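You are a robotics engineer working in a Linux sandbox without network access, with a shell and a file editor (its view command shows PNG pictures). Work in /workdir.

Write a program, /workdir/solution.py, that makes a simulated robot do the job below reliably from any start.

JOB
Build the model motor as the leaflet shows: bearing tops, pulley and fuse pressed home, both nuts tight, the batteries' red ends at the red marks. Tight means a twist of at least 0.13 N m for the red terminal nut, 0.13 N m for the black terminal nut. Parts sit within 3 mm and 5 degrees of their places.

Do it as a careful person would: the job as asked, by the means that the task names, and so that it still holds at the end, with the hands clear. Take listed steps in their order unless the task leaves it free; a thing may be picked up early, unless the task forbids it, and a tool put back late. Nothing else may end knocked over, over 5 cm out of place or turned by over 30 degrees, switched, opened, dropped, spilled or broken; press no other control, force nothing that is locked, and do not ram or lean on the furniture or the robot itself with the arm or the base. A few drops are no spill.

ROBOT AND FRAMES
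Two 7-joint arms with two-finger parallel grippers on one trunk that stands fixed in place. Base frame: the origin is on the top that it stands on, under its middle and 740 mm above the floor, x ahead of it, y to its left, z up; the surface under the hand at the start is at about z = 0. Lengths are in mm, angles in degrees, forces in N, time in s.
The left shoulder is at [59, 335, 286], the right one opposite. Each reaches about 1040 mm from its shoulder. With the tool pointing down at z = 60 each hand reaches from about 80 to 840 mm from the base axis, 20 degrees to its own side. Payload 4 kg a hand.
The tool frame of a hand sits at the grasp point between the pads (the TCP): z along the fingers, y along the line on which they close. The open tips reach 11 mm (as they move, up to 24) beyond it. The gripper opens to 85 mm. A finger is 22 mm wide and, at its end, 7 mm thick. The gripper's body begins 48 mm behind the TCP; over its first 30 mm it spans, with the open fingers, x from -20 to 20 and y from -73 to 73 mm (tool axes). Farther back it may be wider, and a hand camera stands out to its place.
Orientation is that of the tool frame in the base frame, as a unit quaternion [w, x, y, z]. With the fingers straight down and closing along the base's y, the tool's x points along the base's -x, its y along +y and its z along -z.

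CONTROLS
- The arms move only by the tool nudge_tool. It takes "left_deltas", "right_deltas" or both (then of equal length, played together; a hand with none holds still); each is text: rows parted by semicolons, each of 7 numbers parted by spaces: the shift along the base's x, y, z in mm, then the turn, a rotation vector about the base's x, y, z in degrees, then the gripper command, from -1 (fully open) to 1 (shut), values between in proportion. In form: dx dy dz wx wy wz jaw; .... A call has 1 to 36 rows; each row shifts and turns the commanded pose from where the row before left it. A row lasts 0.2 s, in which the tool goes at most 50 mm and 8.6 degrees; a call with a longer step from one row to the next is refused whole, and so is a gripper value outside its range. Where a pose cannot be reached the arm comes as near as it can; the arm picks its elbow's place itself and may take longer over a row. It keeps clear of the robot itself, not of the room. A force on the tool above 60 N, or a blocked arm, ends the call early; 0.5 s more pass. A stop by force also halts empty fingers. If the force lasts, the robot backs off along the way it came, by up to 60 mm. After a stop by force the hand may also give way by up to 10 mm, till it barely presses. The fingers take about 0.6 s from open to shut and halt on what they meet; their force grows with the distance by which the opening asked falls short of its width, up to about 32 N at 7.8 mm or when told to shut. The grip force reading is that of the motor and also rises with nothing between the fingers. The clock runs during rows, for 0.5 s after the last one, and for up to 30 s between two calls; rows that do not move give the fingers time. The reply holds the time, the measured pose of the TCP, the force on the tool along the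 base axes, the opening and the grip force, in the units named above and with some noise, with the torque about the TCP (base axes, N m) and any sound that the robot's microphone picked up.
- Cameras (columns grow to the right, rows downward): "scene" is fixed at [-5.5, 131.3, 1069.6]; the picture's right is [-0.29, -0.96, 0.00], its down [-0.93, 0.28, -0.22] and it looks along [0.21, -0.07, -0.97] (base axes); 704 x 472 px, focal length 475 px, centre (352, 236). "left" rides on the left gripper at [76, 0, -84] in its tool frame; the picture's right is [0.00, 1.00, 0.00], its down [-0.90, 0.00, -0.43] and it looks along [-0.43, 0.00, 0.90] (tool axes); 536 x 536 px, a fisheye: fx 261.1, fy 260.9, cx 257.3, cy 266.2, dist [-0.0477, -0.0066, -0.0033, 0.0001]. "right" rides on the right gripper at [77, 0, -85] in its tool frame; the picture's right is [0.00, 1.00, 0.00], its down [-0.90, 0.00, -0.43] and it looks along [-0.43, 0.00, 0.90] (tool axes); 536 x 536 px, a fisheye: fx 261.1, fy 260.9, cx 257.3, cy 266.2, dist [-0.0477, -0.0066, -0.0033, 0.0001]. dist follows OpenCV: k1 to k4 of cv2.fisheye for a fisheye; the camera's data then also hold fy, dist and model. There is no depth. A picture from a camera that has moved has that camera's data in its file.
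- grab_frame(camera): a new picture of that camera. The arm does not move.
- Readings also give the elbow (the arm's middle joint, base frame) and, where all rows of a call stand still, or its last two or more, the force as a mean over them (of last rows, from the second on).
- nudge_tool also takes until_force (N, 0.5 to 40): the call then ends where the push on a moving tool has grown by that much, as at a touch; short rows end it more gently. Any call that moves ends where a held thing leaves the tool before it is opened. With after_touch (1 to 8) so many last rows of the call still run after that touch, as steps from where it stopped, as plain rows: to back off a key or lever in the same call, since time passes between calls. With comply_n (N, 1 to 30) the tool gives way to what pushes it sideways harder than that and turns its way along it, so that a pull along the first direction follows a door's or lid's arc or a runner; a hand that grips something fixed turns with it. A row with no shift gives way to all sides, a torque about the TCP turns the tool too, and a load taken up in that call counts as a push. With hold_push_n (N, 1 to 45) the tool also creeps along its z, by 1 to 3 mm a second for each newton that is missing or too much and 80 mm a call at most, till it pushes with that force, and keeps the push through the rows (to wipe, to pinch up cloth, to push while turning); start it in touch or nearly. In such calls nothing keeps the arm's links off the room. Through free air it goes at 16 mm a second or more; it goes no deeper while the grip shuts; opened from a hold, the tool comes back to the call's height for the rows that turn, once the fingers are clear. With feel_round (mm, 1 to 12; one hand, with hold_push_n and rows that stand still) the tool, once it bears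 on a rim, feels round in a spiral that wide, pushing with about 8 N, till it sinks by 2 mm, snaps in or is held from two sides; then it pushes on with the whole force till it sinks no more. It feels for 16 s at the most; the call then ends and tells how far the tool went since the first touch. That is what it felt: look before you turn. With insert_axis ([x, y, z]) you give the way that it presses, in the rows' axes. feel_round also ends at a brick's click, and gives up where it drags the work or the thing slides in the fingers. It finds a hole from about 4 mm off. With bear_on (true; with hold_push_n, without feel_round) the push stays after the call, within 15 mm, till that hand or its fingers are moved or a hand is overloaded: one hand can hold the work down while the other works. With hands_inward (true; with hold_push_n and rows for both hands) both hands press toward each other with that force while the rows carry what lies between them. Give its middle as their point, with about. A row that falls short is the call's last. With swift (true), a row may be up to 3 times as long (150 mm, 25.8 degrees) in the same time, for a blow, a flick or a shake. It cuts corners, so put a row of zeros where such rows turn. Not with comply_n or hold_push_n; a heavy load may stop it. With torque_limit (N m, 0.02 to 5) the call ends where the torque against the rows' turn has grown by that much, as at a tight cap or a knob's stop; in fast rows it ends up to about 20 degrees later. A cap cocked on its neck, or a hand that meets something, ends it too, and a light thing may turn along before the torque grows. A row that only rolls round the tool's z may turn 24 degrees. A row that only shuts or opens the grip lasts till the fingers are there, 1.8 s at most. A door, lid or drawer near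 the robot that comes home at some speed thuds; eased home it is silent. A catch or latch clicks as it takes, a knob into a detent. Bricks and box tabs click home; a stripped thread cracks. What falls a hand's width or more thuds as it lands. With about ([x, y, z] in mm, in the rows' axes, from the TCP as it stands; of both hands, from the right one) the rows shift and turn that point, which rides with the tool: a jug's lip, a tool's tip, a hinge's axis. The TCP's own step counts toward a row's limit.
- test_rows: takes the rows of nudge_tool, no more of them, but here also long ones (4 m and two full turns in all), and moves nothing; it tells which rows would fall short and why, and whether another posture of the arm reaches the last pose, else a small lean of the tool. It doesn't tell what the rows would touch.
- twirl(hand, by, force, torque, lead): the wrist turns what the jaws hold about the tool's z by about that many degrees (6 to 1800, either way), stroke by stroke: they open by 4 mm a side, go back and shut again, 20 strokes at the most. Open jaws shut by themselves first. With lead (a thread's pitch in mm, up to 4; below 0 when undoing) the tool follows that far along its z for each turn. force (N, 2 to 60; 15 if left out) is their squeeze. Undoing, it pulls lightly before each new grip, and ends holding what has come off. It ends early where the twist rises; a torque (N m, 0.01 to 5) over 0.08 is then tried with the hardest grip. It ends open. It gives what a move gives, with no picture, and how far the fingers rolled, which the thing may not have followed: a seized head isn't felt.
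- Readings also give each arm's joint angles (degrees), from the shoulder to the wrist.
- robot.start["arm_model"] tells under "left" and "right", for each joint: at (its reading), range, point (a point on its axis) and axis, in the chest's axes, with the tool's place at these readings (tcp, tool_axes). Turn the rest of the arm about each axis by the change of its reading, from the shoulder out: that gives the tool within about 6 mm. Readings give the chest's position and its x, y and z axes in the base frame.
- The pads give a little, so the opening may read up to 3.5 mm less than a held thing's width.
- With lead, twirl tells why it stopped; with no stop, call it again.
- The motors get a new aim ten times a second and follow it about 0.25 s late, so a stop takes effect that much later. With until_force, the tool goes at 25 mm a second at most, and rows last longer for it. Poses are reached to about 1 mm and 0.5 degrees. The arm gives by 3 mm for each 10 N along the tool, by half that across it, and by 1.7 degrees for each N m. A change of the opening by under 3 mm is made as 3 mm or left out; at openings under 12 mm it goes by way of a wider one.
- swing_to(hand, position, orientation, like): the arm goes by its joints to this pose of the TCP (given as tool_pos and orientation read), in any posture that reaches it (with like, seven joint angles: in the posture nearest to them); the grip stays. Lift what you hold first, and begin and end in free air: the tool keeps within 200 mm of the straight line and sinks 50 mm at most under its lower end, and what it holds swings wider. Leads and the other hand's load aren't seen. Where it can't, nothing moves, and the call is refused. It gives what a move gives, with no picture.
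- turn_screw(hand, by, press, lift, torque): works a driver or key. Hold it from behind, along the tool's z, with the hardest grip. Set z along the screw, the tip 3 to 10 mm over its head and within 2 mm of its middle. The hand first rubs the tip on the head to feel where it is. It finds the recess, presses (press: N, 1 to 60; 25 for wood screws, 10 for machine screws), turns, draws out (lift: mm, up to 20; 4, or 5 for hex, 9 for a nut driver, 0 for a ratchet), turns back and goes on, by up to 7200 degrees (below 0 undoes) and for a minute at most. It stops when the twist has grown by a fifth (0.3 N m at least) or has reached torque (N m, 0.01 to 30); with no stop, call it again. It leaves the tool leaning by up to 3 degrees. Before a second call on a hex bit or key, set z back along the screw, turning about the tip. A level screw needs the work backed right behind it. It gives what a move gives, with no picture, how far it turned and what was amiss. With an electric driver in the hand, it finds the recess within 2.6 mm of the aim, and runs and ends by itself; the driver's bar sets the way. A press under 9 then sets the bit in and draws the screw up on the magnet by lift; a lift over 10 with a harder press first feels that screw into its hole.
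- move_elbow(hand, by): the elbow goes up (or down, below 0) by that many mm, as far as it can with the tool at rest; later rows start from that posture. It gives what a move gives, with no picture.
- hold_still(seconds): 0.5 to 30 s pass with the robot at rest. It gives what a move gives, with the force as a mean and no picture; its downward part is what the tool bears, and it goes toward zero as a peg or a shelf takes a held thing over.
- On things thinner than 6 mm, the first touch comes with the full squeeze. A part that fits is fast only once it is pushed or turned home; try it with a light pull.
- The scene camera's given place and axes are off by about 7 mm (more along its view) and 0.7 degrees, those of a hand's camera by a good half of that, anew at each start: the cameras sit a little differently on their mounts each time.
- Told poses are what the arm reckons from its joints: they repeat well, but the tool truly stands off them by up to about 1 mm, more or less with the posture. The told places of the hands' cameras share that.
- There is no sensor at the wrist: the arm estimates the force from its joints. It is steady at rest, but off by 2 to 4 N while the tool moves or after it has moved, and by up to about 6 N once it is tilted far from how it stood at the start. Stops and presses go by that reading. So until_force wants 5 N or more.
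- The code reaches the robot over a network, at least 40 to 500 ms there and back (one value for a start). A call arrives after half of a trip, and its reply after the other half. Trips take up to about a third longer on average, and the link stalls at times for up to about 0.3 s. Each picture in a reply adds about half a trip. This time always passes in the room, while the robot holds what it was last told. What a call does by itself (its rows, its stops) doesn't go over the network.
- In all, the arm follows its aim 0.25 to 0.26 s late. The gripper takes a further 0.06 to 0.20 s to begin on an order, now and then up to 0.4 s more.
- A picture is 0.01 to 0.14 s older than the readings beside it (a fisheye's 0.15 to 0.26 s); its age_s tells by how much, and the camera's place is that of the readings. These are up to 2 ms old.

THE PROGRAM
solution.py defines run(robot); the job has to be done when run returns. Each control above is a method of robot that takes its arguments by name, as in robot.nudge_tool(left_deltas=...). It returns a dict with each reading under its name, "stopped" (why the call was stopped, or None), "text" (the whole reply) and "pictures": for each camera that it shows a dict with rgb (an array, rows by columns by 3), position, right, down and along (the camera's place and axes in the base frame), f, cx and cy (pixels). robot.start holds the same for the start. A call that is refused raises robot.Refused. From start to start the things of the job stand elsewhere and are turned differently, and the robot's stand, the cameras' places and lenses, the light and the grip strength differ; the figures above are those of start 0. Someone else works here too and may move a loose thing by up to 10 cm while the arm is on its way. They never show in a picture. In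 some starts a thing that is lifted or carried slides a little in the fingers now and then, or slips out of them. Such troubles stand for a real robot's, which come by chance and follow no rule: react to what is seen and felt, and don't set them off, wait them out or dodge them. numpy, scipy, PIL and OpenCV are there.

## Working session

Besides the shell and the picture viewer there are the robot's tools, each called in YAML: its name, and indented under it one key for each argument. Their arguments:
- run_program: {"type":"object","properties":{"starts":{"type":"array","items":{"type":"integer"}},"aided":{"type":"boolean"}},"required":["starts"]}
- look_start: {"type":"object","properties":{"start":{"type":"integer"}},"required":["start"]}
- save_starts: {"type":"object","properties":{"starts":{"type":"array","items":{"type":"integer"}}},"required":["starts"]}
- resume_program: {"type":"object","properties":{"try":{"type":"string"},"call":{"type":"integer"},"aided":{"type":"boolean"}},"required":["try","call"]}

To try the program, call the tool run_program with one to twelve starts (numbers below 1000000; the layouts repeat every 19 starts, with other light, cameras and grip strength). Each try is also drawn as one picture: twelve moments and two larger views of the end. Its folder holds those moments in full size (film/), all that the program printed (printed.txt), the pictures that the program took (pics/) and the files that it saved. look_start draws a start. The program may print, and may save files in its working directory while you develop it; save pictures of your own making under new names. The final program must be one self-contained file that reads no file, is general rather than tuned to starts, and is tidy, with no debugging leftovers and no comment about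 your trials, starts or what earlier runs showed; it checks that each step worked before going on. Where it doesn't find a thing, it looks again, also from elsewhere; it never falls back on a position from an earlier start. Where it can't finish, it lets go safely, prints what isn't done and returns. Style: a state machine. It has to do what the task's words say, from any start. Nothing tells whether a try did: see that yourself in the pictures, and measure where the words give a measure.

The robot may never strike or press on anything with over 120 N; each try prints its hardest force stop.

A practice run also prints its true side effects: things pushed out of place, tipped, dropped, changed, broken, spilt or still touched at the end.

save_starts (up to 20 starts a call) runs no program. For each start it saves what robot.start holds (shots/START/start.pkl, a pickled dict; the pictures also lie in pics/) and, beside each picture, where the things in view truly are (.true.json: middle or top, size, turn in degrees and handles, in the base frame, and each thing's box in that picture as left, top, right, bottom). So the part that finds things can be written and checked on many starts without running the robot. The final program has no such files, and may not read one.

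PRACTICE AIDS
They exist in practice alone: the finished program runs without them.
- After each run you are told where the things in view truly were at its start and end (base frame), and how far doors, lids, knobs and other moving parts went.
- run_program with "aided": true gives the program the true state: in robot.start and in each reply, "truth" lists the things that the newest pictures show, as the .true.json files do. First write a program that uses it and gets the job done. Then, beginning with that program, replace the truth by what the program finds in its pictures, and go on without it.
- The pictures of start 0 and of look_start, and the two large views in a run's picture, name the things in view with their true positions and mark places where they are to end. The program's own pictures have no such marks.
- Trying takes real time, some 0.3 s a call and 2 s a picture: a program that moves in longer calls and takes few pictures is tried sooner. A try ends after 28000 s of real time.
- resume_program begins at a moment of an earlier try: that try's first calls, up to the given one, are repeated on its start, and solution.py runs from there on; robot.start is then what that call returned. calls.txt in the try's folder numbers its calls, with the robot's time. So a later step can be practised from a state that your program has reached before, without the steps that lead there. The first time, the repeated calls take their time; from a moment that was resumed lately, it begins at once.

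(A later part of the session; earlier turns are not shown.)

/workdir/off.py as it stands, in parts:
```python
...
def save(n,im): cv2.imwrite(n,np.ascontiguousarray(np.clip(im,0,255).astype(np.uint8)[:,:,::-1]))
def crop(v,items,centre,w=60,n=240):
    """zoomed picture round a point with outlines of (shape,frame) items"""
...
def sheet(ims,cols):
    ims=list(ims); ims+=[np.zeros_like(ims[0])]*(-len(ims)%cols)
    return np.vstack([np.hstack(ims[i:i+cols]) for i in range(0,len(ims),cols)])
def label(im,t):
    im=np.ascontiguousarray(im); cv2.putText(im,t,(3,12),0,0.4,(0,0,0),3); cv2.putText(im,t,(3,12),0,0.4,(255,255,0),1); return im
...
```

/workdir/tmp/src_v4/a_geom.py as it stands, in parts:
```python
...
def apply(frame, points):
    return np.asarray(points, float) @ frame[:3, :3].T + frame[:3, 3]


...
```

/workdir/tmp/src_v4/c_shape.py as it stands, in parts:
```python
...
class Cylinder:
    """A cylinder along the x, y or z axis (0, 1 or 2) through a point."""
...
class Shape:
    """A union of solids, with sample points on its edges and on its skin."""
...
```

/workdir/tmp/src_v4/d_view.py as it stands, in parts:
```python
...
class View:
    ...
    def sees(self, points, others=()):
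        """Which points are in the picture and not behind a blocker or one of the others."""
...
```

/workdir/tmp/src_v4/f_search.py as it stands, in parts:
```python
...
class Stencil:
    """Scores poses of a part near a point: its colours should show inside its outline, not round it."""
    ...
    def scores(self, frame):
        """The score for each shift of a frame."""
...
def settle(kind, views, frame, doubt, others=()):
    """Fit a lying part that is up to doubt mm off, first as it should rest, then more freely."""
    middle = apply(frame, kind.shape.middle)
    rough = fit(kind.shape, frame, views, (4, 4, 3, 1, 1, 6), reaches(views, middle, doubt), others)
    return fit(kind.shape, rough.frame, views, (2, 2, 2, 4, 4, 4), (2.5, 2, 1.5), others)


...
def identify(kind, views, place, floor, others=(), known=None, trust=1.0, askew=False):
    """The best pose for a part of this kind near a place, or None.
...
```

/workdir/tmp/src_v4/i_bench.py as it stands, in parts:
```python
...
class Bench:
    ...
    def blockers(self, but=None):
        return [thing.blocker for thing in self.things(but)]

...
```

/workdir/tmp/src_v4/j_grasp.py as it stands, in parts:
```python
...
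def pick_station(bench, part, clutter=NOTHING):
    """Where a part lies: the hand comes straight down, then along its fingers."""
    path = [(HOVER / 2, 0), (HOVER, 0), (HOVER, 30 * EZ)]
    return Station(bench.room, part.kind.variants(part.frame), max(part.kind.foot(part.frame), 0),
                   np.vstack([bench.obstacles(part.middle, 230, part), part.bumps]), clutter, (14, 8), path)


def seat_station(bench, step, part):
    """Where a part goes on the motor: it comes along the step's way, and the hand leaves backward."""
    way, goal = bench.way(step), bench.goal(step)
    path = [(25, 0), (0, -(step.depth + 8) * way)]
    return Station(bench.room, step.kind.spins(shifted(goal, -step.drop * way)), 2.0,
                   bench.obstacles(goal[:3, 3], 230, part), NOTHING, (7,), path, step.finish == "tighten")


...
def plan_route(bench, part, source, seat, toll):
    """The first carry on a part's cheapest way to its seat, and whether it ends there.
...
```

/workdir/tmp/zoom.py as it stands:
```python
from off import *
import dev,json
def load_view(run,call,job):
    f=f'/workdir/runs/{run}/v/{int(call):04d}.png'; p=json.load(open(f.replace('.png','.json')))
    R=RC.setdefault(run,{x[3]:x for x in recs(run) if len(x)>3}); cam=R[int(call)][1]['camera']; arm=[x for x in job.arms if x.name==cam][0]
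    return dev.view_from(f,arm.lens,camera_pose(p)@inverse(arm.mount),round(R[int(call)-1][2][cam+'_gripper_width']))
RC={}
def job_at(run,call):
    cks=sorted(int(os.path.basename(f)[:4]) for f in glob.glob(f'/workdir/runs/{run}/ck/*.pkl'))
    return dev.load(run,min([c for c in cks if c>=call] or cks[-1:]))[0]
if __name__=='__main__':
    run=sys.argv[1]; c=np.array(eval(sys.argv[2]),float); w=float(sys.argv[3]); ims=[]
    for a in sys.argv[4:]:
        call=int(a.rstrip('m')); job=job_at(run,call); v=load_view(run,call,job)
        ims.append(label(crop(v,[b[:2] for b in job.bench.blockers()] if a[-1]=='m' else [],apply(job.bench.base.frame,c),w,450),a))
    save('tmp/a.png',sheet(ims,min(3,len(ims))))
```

run_program:
  starts: [153,154,155,167,137,138,139,140]
  aided: true

```text
start 153: the program ran to its end; ended at 1942 s after 860 calls; force stops 0; side effects: none; picture: runs/049_start153/film.png
truly, at the start (base frame, mm): motor base middle [270.0, 41.0, 34.0], turned 167.0 degrees; steel yoke middle [434.0, 219.0, 28.0], turned -90.0 degrees; red magnet middle [305.0, 206.0, 20.0], turned -69.0 degrees; blue magnet middle [389.0, 372.0, 20.0], turned -5.0 degrees; bearing post middle [478.0, 273.0, 31.0], turned 84.0 degrees; bearing post middle [392.0, -223.0, 31.0], turned -109.0 degrees; wound armature middle [443.0, -232.0, 29.0], turned -97.0 degrees; brush holder middle [283.0, -160.0, 29.0], turned -90.0 degrees; brush holder middle [290.0, -329.0, 29.0], turned -18.0 degrees; fat green battery middle [83.0, 217.0, 13.0], turned 107.0 degrees; fat green battery middle [148.0, 254.0, 13.0], turned -8.0 degrees; bearing top middle [339.0, 263.0, 11.0], turned 149.0 degrees; bearing top middle [394.0, -169.0, 11.0], turned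 -85.0 degrees; orange pulley middle [389.0, -318.0, 12.0], turned 75.0 degrees; red terminal nut middle [310.0, -275.0, 12.0], turned -90.0 degrees; black terminal nut middle [239.0, -246.0, 12.0], turned 160.0 degrees
truly, at the end (base frame, mm): motor base middle [270.0, 41.0, 34.0], turned 167.0 degrees; steel yoke middle [287.0, 10.0, 37.0], turned -12.0 degrees; red magnet middle [281.0, -17.0, 58.0], turned 168.0 degrees; blue magnet middle [293.0, 37.0, 58.0], turned 168.0 degrees; bearing post middle [203.0, 29.0, 41.0], turned 167.0 degrees; bearing post middle [324.0, 2.0, 41.0], turned -13.0 degrees; wound armature middle [257.0, 17.0, 58.0], turned 161.0 degrees; brush holder middle [227.0, -3.0, 38.0], turned 167.0 degrees; brush holder middle [239.0, 48.0, 38.0], turned -13.0 degrees; fat green battery middle [287.0, 91.0, 27.0], turned 167.0 degrees; fat green battery middle [346.0, 76.0, 27.0], turned 166.0 degrees; bearing top middle [324.0, 2.0, 68.0], turned 167.0 degrees; bearing top middle [203.0, 29.0, 68.0], turned 167.0 degrees; orange pulley middle [186.0, 33.0, 58.0], turned 77.0 degrees; red terminal nut middle [225.0, -12.0, 69.0], turned 49.0 degrees; black terminal nut middle [241.0, 58.0, 69.0], turned -156.0 degrees
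The motor is built.

start 154: the program ran to its end; ended at 2563 s after 1013 calls; force stops 0; side effects: none; picture: runs/049_start154/film.png
truly, at the start (base frame, mm): motor base middle [209.0, 58.0, 34.0], turned -13.0 degrees; steel yoke middle [383.0, 278.0, 28.0], turned -90.0 degrees; red magnet middle [446.0, 462.0, 15.0], turned 175.0 degrees; blue magnet middle [270.0, 270.0, 20.0], turned 62.0 degrees; bearing post middle [357.0, 431.0, 31.0], turned 90.0 degrees; bearing post middle [329.0, -141.0, 31.0], turned 89.0 degrees; wound armature middle [393.0, -182.0, 29.0], turned -97.0 degrees; brush holder middle [233.0, -110.0, 29.0], turned -90.0 degrees; brush holder middle [233.0, -165.0, 29.0], turned -90.0 degrees; fat green battery middle [225.0, 375.0, 18.0], turned -90.0 degrees; fat green battery middle [68.0, 239.0, 13.0], turned 158.0 degrees; bearing top middle [301.0, 353.0, 11.0], turned -48.0 degrees; bearing top middle [281.0, -190.0, 11.0], turned 79.0 degrees; orange pulley middle [307.0, -252.0, 12.0], turned 21.0 degrees; red terminal nut middle [257.0, -301.0, 7.0], turned 93.0 degrees; black terminal nut middle [45.0, -228.0, 7.0], turned -8.0 degrees
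truly, at the end (base frame, mm): motor base middle [211.0, 58.0, 34.0], turned -13.0 degrees; steel yoke middle [194.0, 89.0, 37.0], turned 167.0 degrees; red magnet middle [200.0, 116.0, 58.0], turned -13.0 degrees; blue magnet middle [187.0, 61.0, 58.0], turned -13.0 degrees; bearing post middle [277.0, 69.0, 41.0], turned 167.0 degrees; bearing post middle [157.0, 97.0, 41.0], turned -13.0 degrees; wound armature middle [223.0, 81.0, 58.0], turned 77.0 degrees; brush holder middle [242.0, 50.0, 38.0], turned 166.0 degrees; brush holder middle [254.0, 101.0, 38.0], turned -16.0 degrees; fat green battery middle [133.0, 22.0, 27.0], turned -13.0 degrees; fat green battery middle [193.0, 7.0, 27.0], turned -13.0 degrees; bearing top middle [277.0, 69.0, 68.0], turned 166.0 degrees; bearing top middle [157.0, 97.0, 68.0], turned 167.0 degrees; orange pulley middle [294.0, 65.0, 58.0], turned 77.0 degrees; red terminal nut middle [256.0, 111.0, 69.0], turned -94.0 degrees; black terminal nut middle [240.0, 41.0, 69.0], turned 150.0 degrees
The motor is built.

start 155: the program ran to its end; ended at 2710 s after 1233 calls; force stops 0; side effects: none; picture: runs/049_start155/film.png
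truly, at the start (base frame, mm): motor base middle [336.0, -259.0, 34.0], turned -10.0 degrees; steel yoke middle [433.0, -72.0, 28.0], turned -90.0 degrees; red magnet middle [462.0, -14.0, 20.0], turned 11.0 degrees; blue magnet middle [471.0, 77.0, 20.0], turned -151.0 degrees; bearing post middle [292.0, -8.0, 31.0], turned -81.0 degrees; bearing post middle [385.0, -396.0, 26.0], turned -67.0 degrees; wound armature middle [443.0, -532.0, 29.0], turned -97.0 degrees; brush holder middle [283.0, -460.0, 29.0], turned -90.0 degrees; brush holder middle [283.0, -515.0, 29.0], turned -90.0 degrees; fat green battery middle [127.0, -105.0, 13.0], turned -71.0 degrees; fat green battery middle [275.0, -62.0, 18.0], turned -90.0 degrees; bearing top middle [314.0, -64.0, 11.0], turned 19.0 degrees; bearing top middle [374.0, -540.0, 11.0], turned -134.0 degrees; orange pulley middle [363.0, -617.0, 12.0], turned -23.0 degrees; red terminal nut middle [310.0, -575.0, 12.0], turned -90.0 degrees; black terminal nut middle [91.0, -570.0, 7.0], turned -168.0 degrees
truly, at the end (base frame, mm): motor base middle [336.0, -258.0, 34.0], turned -9.0 degrees; steel yoke middle [317.0, -228.0, 37.0], turned 170.0 degrees; red magnet middle [321.0, -201.0, 58.0], turned 170.0 degrees; blue magnet middle [312.0, -256.0, 58.0], turned -10.0 degrees; bearing post middle [279.0, -222.0, 41.0], turned -9.0 degrees; bearing post middle [402.0, -243.0, 41.0], turned 170.0 degrees; wound armature middle [348.0, -233.0, 58.0], turned -16.0 degrees; brush holder middle [376.0, -212.0, 38.0], turned -10.0 degrees; brush holder middle [367.0, -264.0, 38.0], turned 170.0 degrees; fat green battery middle [127.0, -105.0, 13.0], turned -71.0 degrees; fat green battery middle [275.0, -62.0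, 18.0], turned -90.0 degrees; bearing top middle [279.0, -222.0, 68.0], turned 171.0 degrees; bearing top middle [402.0, -243.0, 68.0], turned 171.0 degrees; orange pulley middle [420.0, -245.0, 58.0], turned 81.0 degrees; red terminal nut middle [378.0, -202.0, 69.0], turned -160.0 degrees; black terminal nut middle [65.0, -6.0, 9.0], turned -113.0 degrees
pulley: the part would not go in
red nut: the fingers did not close on the part
red nut: the part is not where it was
black nut: the right arm was stopped (right hand): the held thing left the tool; the commanded pose is now the measured one
black nut: the part is not where it was
black nut: there is no way to take the part
black nut: there is no way to take the part
black nut: there is no way to take the part
black nut: the part is not where it was
black nut: there is no way to take the part
black nut: there is no way to take the part
black nut: there is no way to take the part
black nut: there is no way to take the part
Not done: black nut, fuse, rear battery, front battery

start 167: the program ran to its end; ended at 3175 s after 1394 calls; force stops 0; side effects: none; picture: runs/049_start167/film.png
truly, at the start (base frame, mm): motor base middle [280.0, 38.0, 34.0], turned -96.0 degrees; steel yoke middle [383.0, 228.0, 28.0], turned -90.0 degrees; red magnet middle [376.0, 279.0, 20.0], turned -119.0 degrees; blue magnet middle [340.0, 305.0, 20.0], turned -88.0 degrees; bearing post middle [297.0, 220.0, 32.0], turned -90.0 degrees; bearing post middle [349.0, -208.0, 31.0], turned -161.0 degrees; wound armature middle [393.0, -232.0, 29.0], turned -98.0 degrees; brush holder middle [233.0, -160.0, 29.0], turned -90.0 degrees; brush holder middle [282.0, -272.0, 29.0], turned -3.0 degrees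; fat green battery middle [186.0, 334.0, 18.0], turned -104.0 degrees; fat green battery middle [111.0, 237.0, 13.0], turned -71.0 degrees; bearing top middle [273.0, 260.0, 11.0], turned -31.0 degrees; bearing top middle [296.0, -231.0, 11.0], turned -105.0 degrees; orange pulley middle [325.0, -285.0, 12.0], turned -90.0 degrees; red terminal nut middle [284.0, -282.0, 12.0], turned -95.0 degrees; black terminal nut middle [236.0, -282.0, 12.0], turned 37.0 degrees
truly, at the end (base frame, mm): motor base middle [280.0, 37.0, 34.0], turned -95.0 degrees; steel yoke middle [309.0, 59.0, 37.0], turned 85.0 degrees; red magnet middle [337.0, 56.0, 58.0], turned 85.0 degrees; blue magnet middle [281.0, 62.0, 58.0], turned -95.0 degrees; bearing post middle [312.0, 97.0, 41.0], turned -95.0 degrees; bearing post middle [300.0, -27.0, 41.0], turned 84.0 degrees; wound armature middle [305.0, 27.0, 58.0], turned -96.0 degrees; brush holder middle [276.0, 6.0, 38.0], turned 85.0 degrees; brush holder middle [329.0, 0.0, 38.0], turned -96.0 degrees; fat green battery middle [236.0, 111.0, 27.0], turned -96.0 degrees; fat green battery middle [227.0, 47.0, 27.0], turned -95.0 degrees; bearing top middle [312.0, 97.0, 68.0], turned 85.0 degrees; bearing top middle [300.0, -27.0, 68.0], turned -96.0 degrees; orange pulley middle [298.0, -45.0, 58.0], turned -6.0 degrees; red terminal nut middle [339.0, 0.0, 69.0], turned 134.0 degrees; black terminal nut middle [267.0, 7.0, 69.0], turned -60.0 degrees
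red magnet: the left arm was stopped in row 4 (left hand): the held thing left the tool; the commanded pose is now the measured one
rear post: the fingers did not close on the part
red nut: the part has not been found
red nut: the left arm was stopped in row 4 (left hand): the held thing left the tool; the commanded pose is now the measured one
black nut: the left arm was stopped (left hand): the held thing left the tool; the commanded pose is now the measured one
black nut: the left arm was stopped (left hand): the held thing left the tool; the commanded pose is now the measured one
The motor is built.

start 137: the program ran to its end; ended at 2444 s after 953 calls; force stops 0; side effects: none; picture: runs/049_start137/film.png
truly, at the start (base frame, mm): motor base middle [217.0, -11.0, 34.0], turned -175.0 degrees; steel yoke middle [383.0, 178.0, 28.0], turned -90.0 degrees; red magnet middle [263.0, 271.0, 20.0], turned 87.0 degrees; blue magnet middle [302.0, 329.0, 20.0], turned -121.0 degrees; bearing post middle [297.0, 170.0, 32.0], turned -90.0 degrees; bearing post middle [344.0, -274.0, 31.0], turned -167.0 degrees; wound armature middle [393.0, -282.0, 29.0], turned -98.0 degrees; brush holder middle [395.0, -159.0, 24.0], turned -99.0 degrees; brush holder middle [249.0, -396.0, 24.0], turned 128.0 degrees; fat green battery middle [99.0, 184.0, 13.0], turned 68.0 degrees; fat green battery middle [184.0, 266.0, 18.0], turned 72.0 degrees; bearing top middle [300.0, 251.0, 11.0], turned 71.0 degrees; bearing top middle [300.0, -247.0, 11.0], turned 138.0 degrees; orange pulley middle [308.0, -370.0, 12.0], turned 99.0 degrees; red terminal nut middle [260.0, -325.0, 12.0], turned -90.0 degrees; black terminal nut middle [143.0, -333.0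, 9.0], turned 90.0 degrees
truly, at the end (base frame, mm): motor base middle [216.0, -10.0, 34.0], turned -175.0 degrees; steel yoke middle [241.0, -34.0, 37.0], turned 4.0 degrees; red magnet middle [243.0, -62.0, 58.0], turned 4.0 degrees; blue magnet middle [239.0, -6.0, 58.0], turned -175.0 degrees; bearing post middle [156.0, -41.0, 41.0], turned -175.0 degrees; bearing post middle [280.0, -31.0, 41.0], turned 5.0 degrees; wound armature middle [210.0, -37.0, 58.0], turned -174.0 degrees; brush holder middle [188.0, -65.0, 38.0], turned -176.0 degrees; brush holder middle [184.0, -13.0, 38.0], turned 4.0 degrees; fat green battery middle [280.0, 47.0, 27.0], turned -175.0 degrees; fat green battery middle [217.0, 42.0, 27.0], turned -176.0 degrees; bearing top middle [280.0, -31.0, 68.0], turned -175.0 degrees; bearing top middle [156.0, -41.0, 68.0], turned 5.0 degrees; orange pulley middle [138.0, -43.0, 58.0], turned 94.0 degrees; red terminal nut middle [189.0, -75.0, 69.0], turned -38.0 degrees; black terminal nut middle [183.0, -3.0, 69.0], turned -41.0 degrees
The motor is built.

start 138: the program ran to its end; ended at 2376 s after 939 calls; force stops 0; side effects: none; picture: runs/049_start138/film.png
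truly, at the start (base frame, mm): motor base middle [282.0, 55.0, 34.0], turned -178.0 degrees; steel yoke middle [433.0, 228.0, 28.0], turned -90.0 degrees; red magnet middle [443.0, 168.0, 15.0], turned 170.0 degrees; blue magnet middle [330.0, 300.0, 20.0], turned -6.0 degrees; bearing post middle [404.0, 280.0, 31.0], turned 25.0 degrees; bearing post middle [303.0, -93.0, 26.0], turned 51.0 degrees; wound armature middle [443.0, -232.0, 29.0], turned -97.0 degrees; brush holder middle [283.0, -160.0, 29.0], turned -90.0 degrees; brush holder middle [283.0, -215.0, 29.0], turned -90.0 degrees; fat green battery middle [243.0, 374.0, 18.0], turned 145.0 degrees; fat green battery middle [242.0, 211.0, 18.0], turned -62.0 degrees; bearing top middle [313.0, 227.0, 11.0], turned 15.0 degrees; bearing top middle [356.0, -201.0, 11.0], turned -37.0 degrees; orange pulley middle [375.0, -319.0, 12.0], turned -36.0 degrees; red terminal nut middle [310.0, -275.0, 12.0], turned -90.0 degrees; black terminal nut middle [104.0, -261.0, 7.0], turned 40.0 degrees
truly, at the end (base frame, mm): motor base middle [282.0, 55.0, 34.0], turned -180.0 degrees; steel yoke middle [306.0, 30.0, 37.0], turned 0.0 degrees; red magnet middle [306.0, 2.0, 58.0], turned 0.0 degrees; blue magnet middle [306.0, 58.0, 58.0], turned -179.0 degrees; bearing post middle [220.0, 29.0, 41.0], turned 0.0 degrees; bearing post middle [344.0, 30.0, 41.0], turned -180.0 degrees; wound armature middle [276.0, 30.0, 58.0], turned -178.0 degrees; brush holder middle [251.0, 3.0, 38.0], turned 178.0 degrees; brush holder middle [250.0, 56.0, 38.0], turned 1.0 degrees; fat green battery middle [288.0, 106.0, 27.0], turned -180.0 degrees; fat green battery middle [350.0, 109.0, 27.0], turned -180.0 degrees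; bearing top middle [344.0, 30.0, 68.0], turned -180.0 degrees; bearing top middle [220.0, 29.0, 68.0], turned -180.0 degrees; orange pulley middle [203.0, 30.0, 58.0], turned -90.0 degrees; red terminal nut middle [250.0, -7.0, 69.0], turned -175.0 degrees; black terminal nut middle [250.0, 65.0, 69.0], turned 23.0 degrees
fuse: the fingers did not close on the part
The motor is built.

start 139: the program ran to its end; ended at 2461 s after 1000 calls; force stops 0; side effects: none; picture: runs/049_start139/film.png
truly, at the start (base frame, mm): motor base middle [219.0, -5.0, 34.0], turned -30.0 degrees; steel yoke middle [383.0, 178.0, 28.0], turned -90.0 degrees; red magnet middle [390.0, 295.0, 20.0], turned 96.0 degrees; blue magnet middle [424.0, 273.0, 20.0], turned 79.0 degrees; bearing post middle [251.0, 286.0, 31.0], turned 163.0 degrees; bearing post middle [334.0, -95.0, 7.0], turned -100.0 degrees; wound armature middle [393.0, -282.0, 29.0], turned -82.0 degrees; brush holder middle [233.0, -210.0, 29.0], turned -90.0 degrees; brush holder middle [350.0, -396.0, 24.0], turned 132.0 degrees; fat green battery middle [67.0, 170.0, 13.0], turned 179.0 degrees; fat green battery middle [43.0, 231.0, 13.0], turned 44.0 degrees; bearing top middle [277.0, 234.0, 11.0], turned 132.0 degrees; bearing top middle [297.0, -262.0, 11.0], turned -90.0 degrees; orange pulley middle [325.0, -335.0, 12.0], turned -90.0 degrees; red terminal nut middle [255.0, -377.0, 12.0], turned 68.0 degrees; black terminal nut middle [210.0, -431.0, 9.0], turned 144.0 degrees
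truly, at the end (base frame, mm): motor base middle [219.0, -4.0, 34.0], turned -30.0 degrees; steel yoke middle [211.0, 31.0, 37.0], turned 150.0 degrees; red magnet middle [225.0, 55.0, 58.0], turned 150.0 degrees; blue magnet middle [198.0, 7.0, 58.0], turned -30.0 degrees; bearing post middle [178.0, 50.0, 41.0], turned 150.0 degrees; bearing post middle [286.0, -12.0, 41.0], turned -30.0 degrees; wound armature middle [238.0, 15.0, 58.0], turned -29.0 degrees; brush holder middle [246.0, -20.0, 38.0], turned 151.0 degrees; brush holder middle [273.0, 26.0, 38.0], turned -30.0 degrees; fat green battery middle [134.0, -16.0, 27.0], turned -29.0 degrees; fat green battery middle [189.0, -45.0, 27.0], turned -30.0 degrees; bearing top middle [178.0, 50.0, 68.0], turned -30.0 degrees; bearing top middle [286.0, -12.0, 68.0], turned 150.0 degrees; orange pulley middle [301.0, -21.0, 58.0], turned 60.0 degrees; red terminal nut middle [277.0, 34.0, 69.0], turned -92.0 degrees; black terminal nut middle [242.0, -28.0, 69.0], turned 112.0 degrees
front post: the part is not where it was
The motor is built.

start 140: the program ran to its end; ended at 2254 s after 948 calls; force stops 0; side effects: none; picture: runs/049_start140/film.png
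truly, at the start (base frame, mm): motor base middle [283.0, -94.0, 34.0], turned 173.0 degrees; steel yoke middle [395.0, 142.0, 28.0], turned 172.0 degrees; red magnet middle [333.0, 286.0, 20.0], turned -1.0 degrees; blue magnet middle [335.0, 249.0, 20.0], turned -124.0 degrees; bearing post middle [440.0, 234.0, 31.0], turned 151.0 degrees; bearing post middle [384.0, -329.0, 31.0], turned 97.0 degrees; wound armature middle [443.0, -332.0, 29.0], turned -95.0 degrees; brush holder middle [284.0, -260.0, 29.0], turned -90.0 degrees; brush holder middle [284.0, -315.0, 29.0], turned -90.0 degrees; fat green battery middle [244.0, 274.0, 18.0], turned 91.0 degrees; fat green battery middle [235.0, 136.0, 18.0], turned -107.0 degrees; bearing top middle [327.0, 148.0, 11.0], turned -3.0 degrees; bearing top middle [398.0, -267.0, 11.0], turned 17.0 degrees; orange pulley middle [352.0, -396.0, 12.0], turned 9.0 degrees; red terminal nut middle [299.0, -372.0, 12.0], turned 24.0 degrees; black terminal nut middle [226.0, -332.0, 13.0], turned -90.0 degrees
truly, at the end (base frame, mm): motor base middle [282.0, -92.0, 34.0], turned 172.0 degrees; steel yoke middle [302.0, -121.0, 37.0], turned -9.0 degrees; red magnet middle [297.0, -149.0, 58.0], turned 171.0 degrees; blue magnet middle [306.0, -94.0, 58.0], turned -9.0 degrees; bearing post middle [339.0, -127.0, 41.0], turned 172.0 degrees; bearing post middle [216.0, -109.0, 41.0], turned 172.0 degrees; wound armature middle [271.0, -117.0, 58.0], turned 173.0 degrees; brush holder middle [242.0, -140.0, 38.0], turned 172.0 degrees; brush holder middle [250.0, -87.0, 38.0], turned -9.0 degrees; fat green battery middle [295.0, -40.0, 27.0], turned 172.0 degrees; fat green battery middle [357.0, -51.0, 27.0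], turned 172.0 degrees; bearing top middle [339.0, -127.0, 68.0], turned 172.0 degrees; bearing top middle [216.0, -109.0, 68.0], turned -8.0 degrees; orange pulley middle [199.0, -107.0, 58.0], turned -98.0 degrees; red terminal nut middle [241.0, -149.0, 69.0], turned 145.0 degrees; black terminal nut middle [251.0, -78.0, 69.0], turned 11.0 degrees
rear bearing top: the part is not where it was
The motor is built.
```

```bash
cd /workdir; ./sl 049_start155 'black nut' | head -120
```

```text
841 check red nut [(0.8, 0.2), (0.8, 0.6), (0.8, 0.5), (0.75, 1.3), (0.78, 1.4), (0.78, 0.8), (0.78, 1.1)] [-0.2 -0.1 -0.1]
841 colour 208 1.0 0.8
856 refind (0.7, ([ 91. , -571. , 6.7]), ([1.1, 1. ]), -0.6)
856 plan right 1.51 18.6 33 [15, 15] [-1. 0. 28.8] STAGE
863 refind (0.7, ([ 91. , -571. , 6.7]), ([0.4, 0.6]), -0.6)
863 == pick black nut
867 closed 18.7 18.6 [ 0.2 -0.4 -0.3]
869 grasp 0.67 [-0.37 -0.2 -0. ]
869 T inhand [ 0.8 -0.4 0.2] tilt 0 0
870 == set_down black nut
875 hold 0.55 0.55 0.52 0.02 0.05 0.03 -0.0
875 T inhand [0.3 0.2 0.1] tilt 0 0
877 set -0.31
885 refind (0.84, ([150.3, -1.2, 6.9]), ([1.2, 0.7]), -0.3)
885 plan right 1.09 18.6 33 [0, 0] [ 0. 0. 28.4] 
891 refind (0.88, ([150.4, -1.1, 7.4]), ([0.1, 0.5]), 0.1)
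891 == pick black nut
895 closed 18.4 18.6 [-0.4 -0.1 -0.3]
897 grasp 0.87 [-1.38 -0.29 -0.01]
897 T inhand [-0.1 -0.2 -0.1] tilt 0 0
901 TROUBLE the right arm was stopped (right hand): the held thing left the tool; the commanded pose is now the measured one
917 search 2.5 [('black nut', 0.65, ([66., -7., 10.]))]
935 refind (0.3, ([65.9, -6.9, 9.5]), ([0. , 0.7]), 0.2)
935 TROUBLE the part is not where it was
951 search 2.5 [('black nut', 0.55, ([ 257., -331., 9.]))]
951 search 16.0 [('black nut', 0.55, ([ 257., -331., 9.]))]
963 search 2.5 [('black nut', 0.46, ([ 357., -460., 12.]))]
963 search 16.0 [('black nut', 0.46, ([ 357., -460., 12.]))]
963 search 2.5 [('black nut', 0.41, ([344., -78., 15.]))]
963 search 16.0 [('black nut', 0.41, ([344., -78., 15.]))]
973 search 2.5 [('black nut', 0.54, ([454., 3., 10.]))]
973 search 16.0 [('black nut', 0.54, ([454., 3., 10.]))]
973 search 2.5 [('black nut', 0.38, ([346., 40., 12.]))]
973 search 16.0 [('black nut', 0.38, ([346., 40., 12.]))]
983 search 2.5 [('black nut', 0.39, ([347., 41., 9.]))]
983 search 16.0 [('black nut', 0.39, ([347., 41., 9.]))]
983 search 2.5 [('black nut', 0.36, ([ 460., -615., 14.]))]
983 search 16.0 [('black nut', 0.36, ([ 460., -615., 14.]))]
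994 search 2.5 [('black nut', 0.46, ([ 444., -587., 12.]))]
994 search 16.0 [('black nut', 0.46, ([ 444., -587., 12.]))]
994 search 2.5 [('black nut', 0.36, ([ 475., -647., 9.]))]
994 search 16.0 [('black nut', 0.36, ([ 475., -647., 9.]))]
1004 search 2.5 [('black nut', 0.43, ([ 445., -587., 15.]))]
1004 search 16.0 [('black nut', 0.43, ([ 445., -587., 15.]))]
1004 search 2.5 []
1004 search 16.0 []
1015 search 2.5 []
1015 search 16.0 []
1032 search 2.5 [('black nut', 0.64, ([ 441., -469., 13.]))]
1050 refind (0.41, ([ 444.8, -465.8, 10.1]), ([ 6.7, 135.7]), 0.6)
1050 TROUBLE there is no way to take the part
1067 refind (0.4, ([ 445.5, -465.7, 9.2]), ([0.5, 3.6]), -0.3)
1067 TROUBLE there is no way to take the part
1083 refind (0.4, ([ 445.4, -462.3, 13.3]), ([ 18.5, 174.1]), 3.3)
1083 TROUBLE there is no way to take the part
1099 refind (0.4, ([ 445.4, -462. , 11.1]), ([2.4, 6.3]), 1.1)
1099 TROUBLE the part is not where it was
1116 search 2.5 [('black nut', 0.55, ([ 410., -751., 11.]))]
1116 search 16.0 [('black nut', 0.55, ([ 410., -751., 11.]))]
1116 search 12 [('black nut', 0.55, ([ 410., -751., 11.]))]
1116 search 32 [('black nut', 0.55, ([ 410., -751., 11.]))]
1126 search 2.5 []
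1126 search 16.0 []
1126 search 12 []
1126 search 32 []
1126 search 2.5 [('black nut', 0.46, ([ 296., -116., 8.]))]
1126 search 16.0 [('black nut', 0.48, ([ 287., -244., 26.]))]
1126 search 12 [('black nut', 0.51, ([ 446., -587., 17.]))]
1126 search 32 [('black nut', 0.51, ([ 446., -587., 17.]))]
1136 search 2.5 [('black nut', 0.47, ([ 342., -464., 12.]))]
1136 search 16.0 [('black nut', 0.47, ([ 342., -464., 12.]))]
1136 search 12 [('black nut', 0.54, ([ 360., -465., 15.]))]
1136 search 32 [('black nut', 0.54, ([ 360., -465., 15.]))]
1136 search 2.5 [('black nut', 0.46, ([ 296., -116., 8.]))]
1136 search 16.0 [('black nut', 0.48, ([ 287., -244., 26.]))]
1136 search 12 [('black nut', 0.48, ([ 287., -244., 26.]))]
1136 search 32 [('black nut', 0.48, ([ 287., -244., 26.]))]
1147 search 2.5 []
1147 search 16.0 [('black nut', 0.42, ([ 381., -317., 22.]))]
1147 search 12 [('black nut', 0.42, ([ 381., -317., 22.]))]
1147 search 32 [('black nut', 0.5, ([ 281., -219., 35.]))]
1147 search 2.5 [('black nut', 0.46, ([ 296., -116., 8.]))]
1147 search 16.0 [('black nut', 0.46, ([ 296., -116., 8.]))]
1147 search 12 [('black nut', 0.46, ([ 296., -116., 8.]))]
1147 search 32 [('black nut', 0.47, ([ 341., -300., 13.]))]
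1158 search 2.5 []
1158 search 16.0 [('black nut', 0.42, ([ 382., -320., 20.]))]
1158 search 12 [('black nut', 0.42, ([ 382., -320., 20.]))]
1158 search 32 [('black nut', 0.5, ([ 383., -317., 14.]))]
1158 search 2.5 [('black nut', 0.46, ([ 296., -116., 8.]))]
1158 search 16.0 [('black nut', 0.46, ([ 296., -116., 8.]))]
1158 search 12 [('black nut', 0.46, ([ 296., -116., 8.]))]
1158 search 32 [('black nut', 0.47, ([ 380., -319., 15.]))]
1168 search 2.5 [('black nut', 0.39, ([ 296., -457., 11.]))]
1168 search 16.0 [('black nut', 0.52, ([ 250., -287., 26.]))]
1168 search 12 [('black nut', 0.52, ([ 250., -287., 26.]))]
1168 search 32 [('black nut', 0.54, ([ 385., -317., 18.]))]
1184 refind (0.51, ([ 384.3, -317.3, 18.9]), ([1., 1.]), 8.9)
1184 TROUBLE there is no way to take the part
1199 refind (0.45, ([ 381.9, -316.9, 17.8]), ([2.6, 1.9]), 7.8)
1199 TROUBLE there is no way to take the part
1216 refind (0.47, ([ 381.4, -317.3, 18.5]), ([1.2, 2.6]), 8.5)
1216 TROUBLE there is no way to take the part
1231 refind (0.46, ([ 381.8, -316.7, 17.8]), ([1.2, 2.5]), 7.8)
1231 TROUBLE there is no way to take the part
1231 == finish black nut
```

View /workdir/runs/049_start155/film.png

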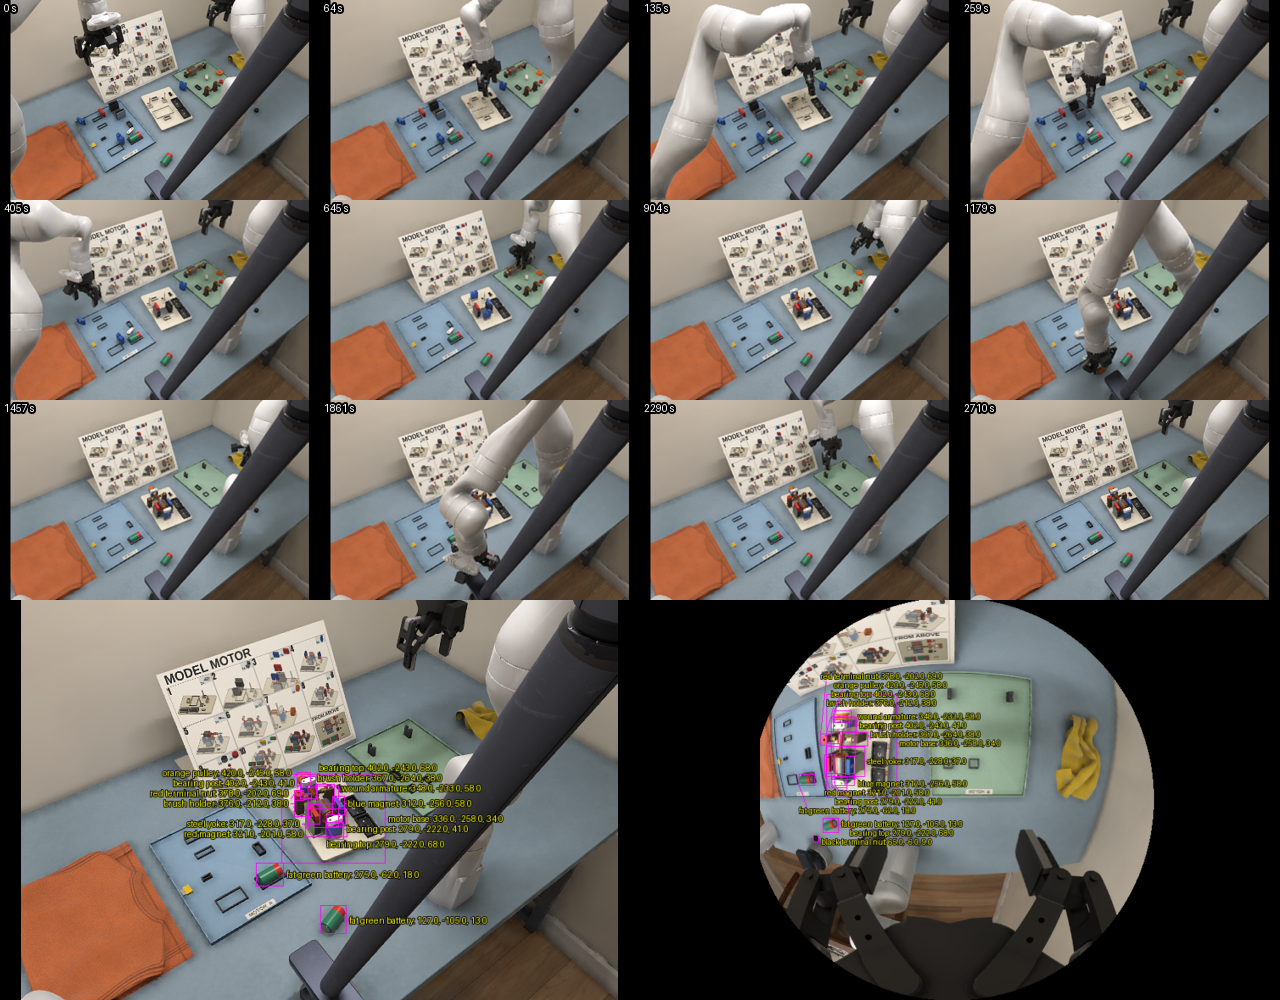

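```bash
cd /workdir && ./lg 049_start155 895 952 ; ls runs/049_start155/v | awk -F. '$2=="png" && $1>900 && $1<940' | tr '\n' ' '; cat tmp/zw.py
```

```text
895 closed 18.4 18.6 [-0.4 -0.1 -0.3]
897 grasp 0.87 [-1.38 -0.29 -0.01]
897 T inhand [-0.1 -0.2 -0.1] tilt 0 0
901 TROUBLE the right arm was stopped (right hand): the held thing left the tool; the commanded pose is now the measured one
901 == take_stock black nut
901 stock [] ['black nut']
917 search 2.5 [('black nut', 0.65, ([66., -7., 10.]))]
917 stock [] []
935 refind (0.3, ([65.9, -6.9, 9.5]), ([0. , 0.7]), 0.2)
935 TROUBLE the part is not where it was
936 == take_stock black nut
936 stock [] ['black nut']
951 search 2.5 [('black nut', 0.55, ([ 257., -331., 9.]))]
951 search 16.0 [('black nut', 0.55, ([ 257., -331., 9.]))]
951 stock [('black nut', 0.55, ([ 257., -331., 9.]))] []
0906.png 0911.png 0917.png 0923.png 0929.png 0935.png # zoom at world points: run:call:x,y,z ... first arg width
from off import *
sys.path.insert(0,'/workdir/tmp')
from zoom import load_view,job_at
w=float(sys.argv[1]); ims=[]
for a in sys.argv[2:]:
    run,call,c=a.split(':'); m=call[-1]=='m'; call=int(call.rstrip('m')); job=job_at(run,call); v=load_view(run,call,job)
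    ims.append(label(crop(v,[b[:2] for b in job.bench.blockers()] if m else [],np.array(eval(c),float),w,360),a[4:]))
save('tmp/a.png',sheet(ims,min(4,len(ims))))
```

```bash
cd /workdir && cat > tmp/n155.py <<'EOF'
from zoom import *
run='049_start155'; job=job_at(run,917); b=job.bench; ims=[]; vs=[]
P=np.array([65.,-6,9])
for call in (906,911,917,923,929,935):
    v=load_view(run,call,job); vs.append(v)
    print(call,np.round(v.eye),v.sees(P[None]))
    ims.append(label(crop(v,[],P,160,360),str(call)))
save('tmp/a.png',sheet(ims,3))
part=[p for p in b.loose if p.kind is BLACK_NUT][0]; print(np.round(part.frame,2))
for v in vs[3:]:
    f=identify(BLACK_NUT,[v],part.middle,FLOOR,b.blockers(part),part.frame); s=settle(BLACK_NUT,[v],part.frame,3.3,b.blockers(part))
    print(f.score,s.support,Stencil(BLACK_NUT,[v],apply(s.frame,BLACK_NUT.shape.middle),0).scores(s.frame)[0])
step=STEP['black nut']
print(plan_route(b,part,pick_station(b,part),seat_station(b,step,part),0.8))
EOF
./py tmp/n155.py
```

```text
906 [187. -25. 214.] [ True]
911 [121.  10. 214.] [ True]
917 [ 210. -100.  214.] [ True]
923 [ 36.  50. 160.] [ True]
929 [ 37. -21. 175.] [ True]
935 [177.  -9. 137.] [ True]
[[-2.000e-02 -4.000e-01 -9.200e-01  7.251e+01]
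 [ 1.000e-02 -9.200e-01  4.000e-01 -9.790e+00]
 [-1.000e+00  0.000e+00  2.000e-02  9.390e+00]
 [ 0.000e+00  0.000e+00  0.000e+00  1.000e+00]]
0.1833831119301151 0.25457358297202853 0.10756424069404602
0.3255823875468507 0.06852082476863153 0.1818963885307312
0.5482371242160086 0.7788140938065449 0.3989773392677307
(None, False)
```

View /workdir/tmp/a.png

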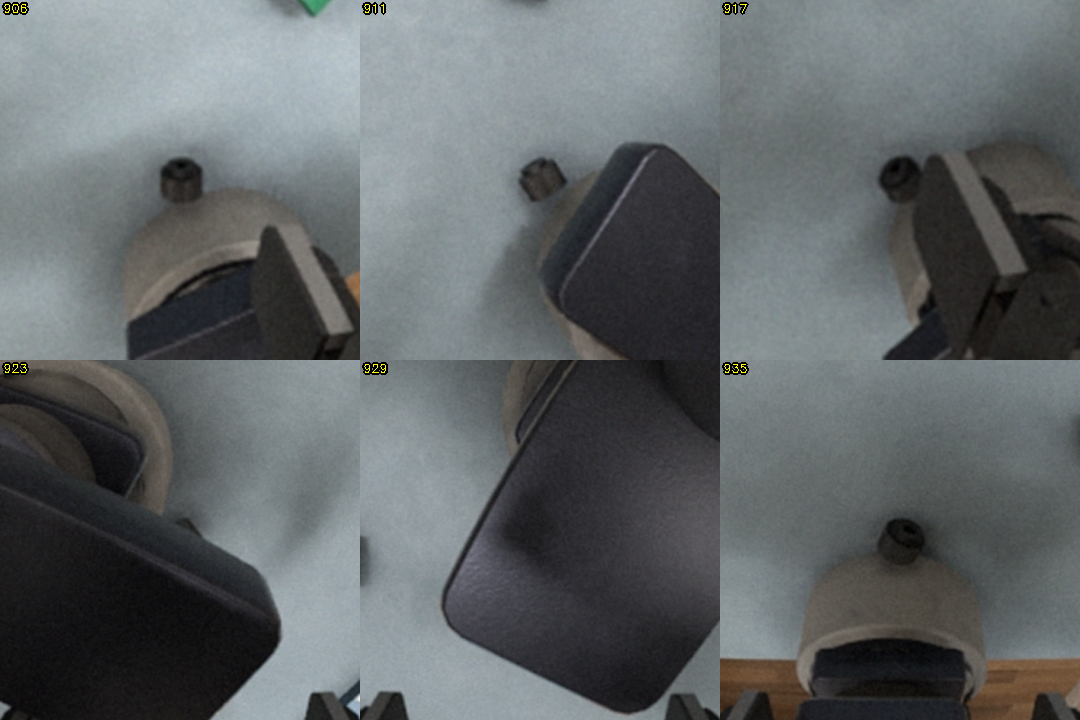

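```bash
cd /workdir && sed -n 1,225p src/c_shape.py | grep -n "class \|def \|\"\"\"" | head -50; cat tmp/off.py; cat > tmp/n155b.py <<'EOF'
from zoom import *
run='049_start155'; job=job_at(run,917); b=job.bench; ims=[]
M=Shape([Cylinder(2,(0,60),52,'dark')],3)
for call in (906,911,917,923,929,935):
    v=load_view(run,call,job)
    im=cv2.resize(v.rgb,None,fx=1,fy=1).copy()
    ims.append(label(im,str(call)))
save('tmp/a.png',sheet(ims,3))
EOF
./py tmp/n155b.py
```

```text
7:def ticks(low, high, spacing):
12:class Box:
13:    """A box between the given x, y and z bounds; its upright edges may be rounded."""
15:    def __init__(self, x, y, z, colour, corner=0.0):
19:    def contains(self, points, margin=0.0):
26:    def edges(self, spacing):
27:        """Rows of (point, normal of one face, normal of the other)."""
43:    def skin(self, spacing):
44:        """Rows of (point, normal)."""
55:class Cylinder:
56:    """A cylinder along the x, y or z axis (0, 1 or 2) through a point."""
58:    def __init__(self, axis, span, radius, colour, through=(0, 0, 0)):
67:    def contains(self, points):
72:    def spokes(self, radius, spacing):
78:    def faces(self):
82:    def edges(self, spacing):
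86:    def skin(self, spacing):
95:    def flanks(self, eye, spacing):
96:        """Points and normals on the two lines where sight from the eye grazes the cylinder."""
107:def walls(centre, inner, thickness, z, colour):
108:    """The four walls round a rectangular pocket."""
115:def disc(centre, radius, normal, colour):
116:    """A round patch on a face: a printed dot or the mouth of a hole."""
121:class Shape:
122:    """A union of solids, with sample points on its edges and on its skin."""
124:    def __init__(self, solids, spacing=2.0):
132:    def owner(self, points):
133:        """Index of the solid that holds each point, or -1."""
140:    def edges(self):
141:        """Points where the union has a crease or changes colour, tangents, and ways out."""
154:    def skin(self):
155:        """Points on the surface, their normals and their colours."""
163:    def cloud(self):
166:    def entries(self, eye, way, margin=0.0):
167:        """For rays eye + t * way: the t at which each enters each solid (inf if it does not),
168:        and the axis of the flat face that it enters by (3 for a cylinder's side)."""
194:    def hides(self, eye, points, margin=0.0):
195:        """Which points are hidden from the eye by this shape, grown by a margin."""
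198:    def cast(self, eye, points):
199:        """Colour and normal of the surface seen in the direction of each point ('' for none)."""
212:    def outline(self, eye):
213:        """The edge samples seen from the eye: points, tangents and directions across the edge."""cat: tmp/off.py: No such file or directory
```

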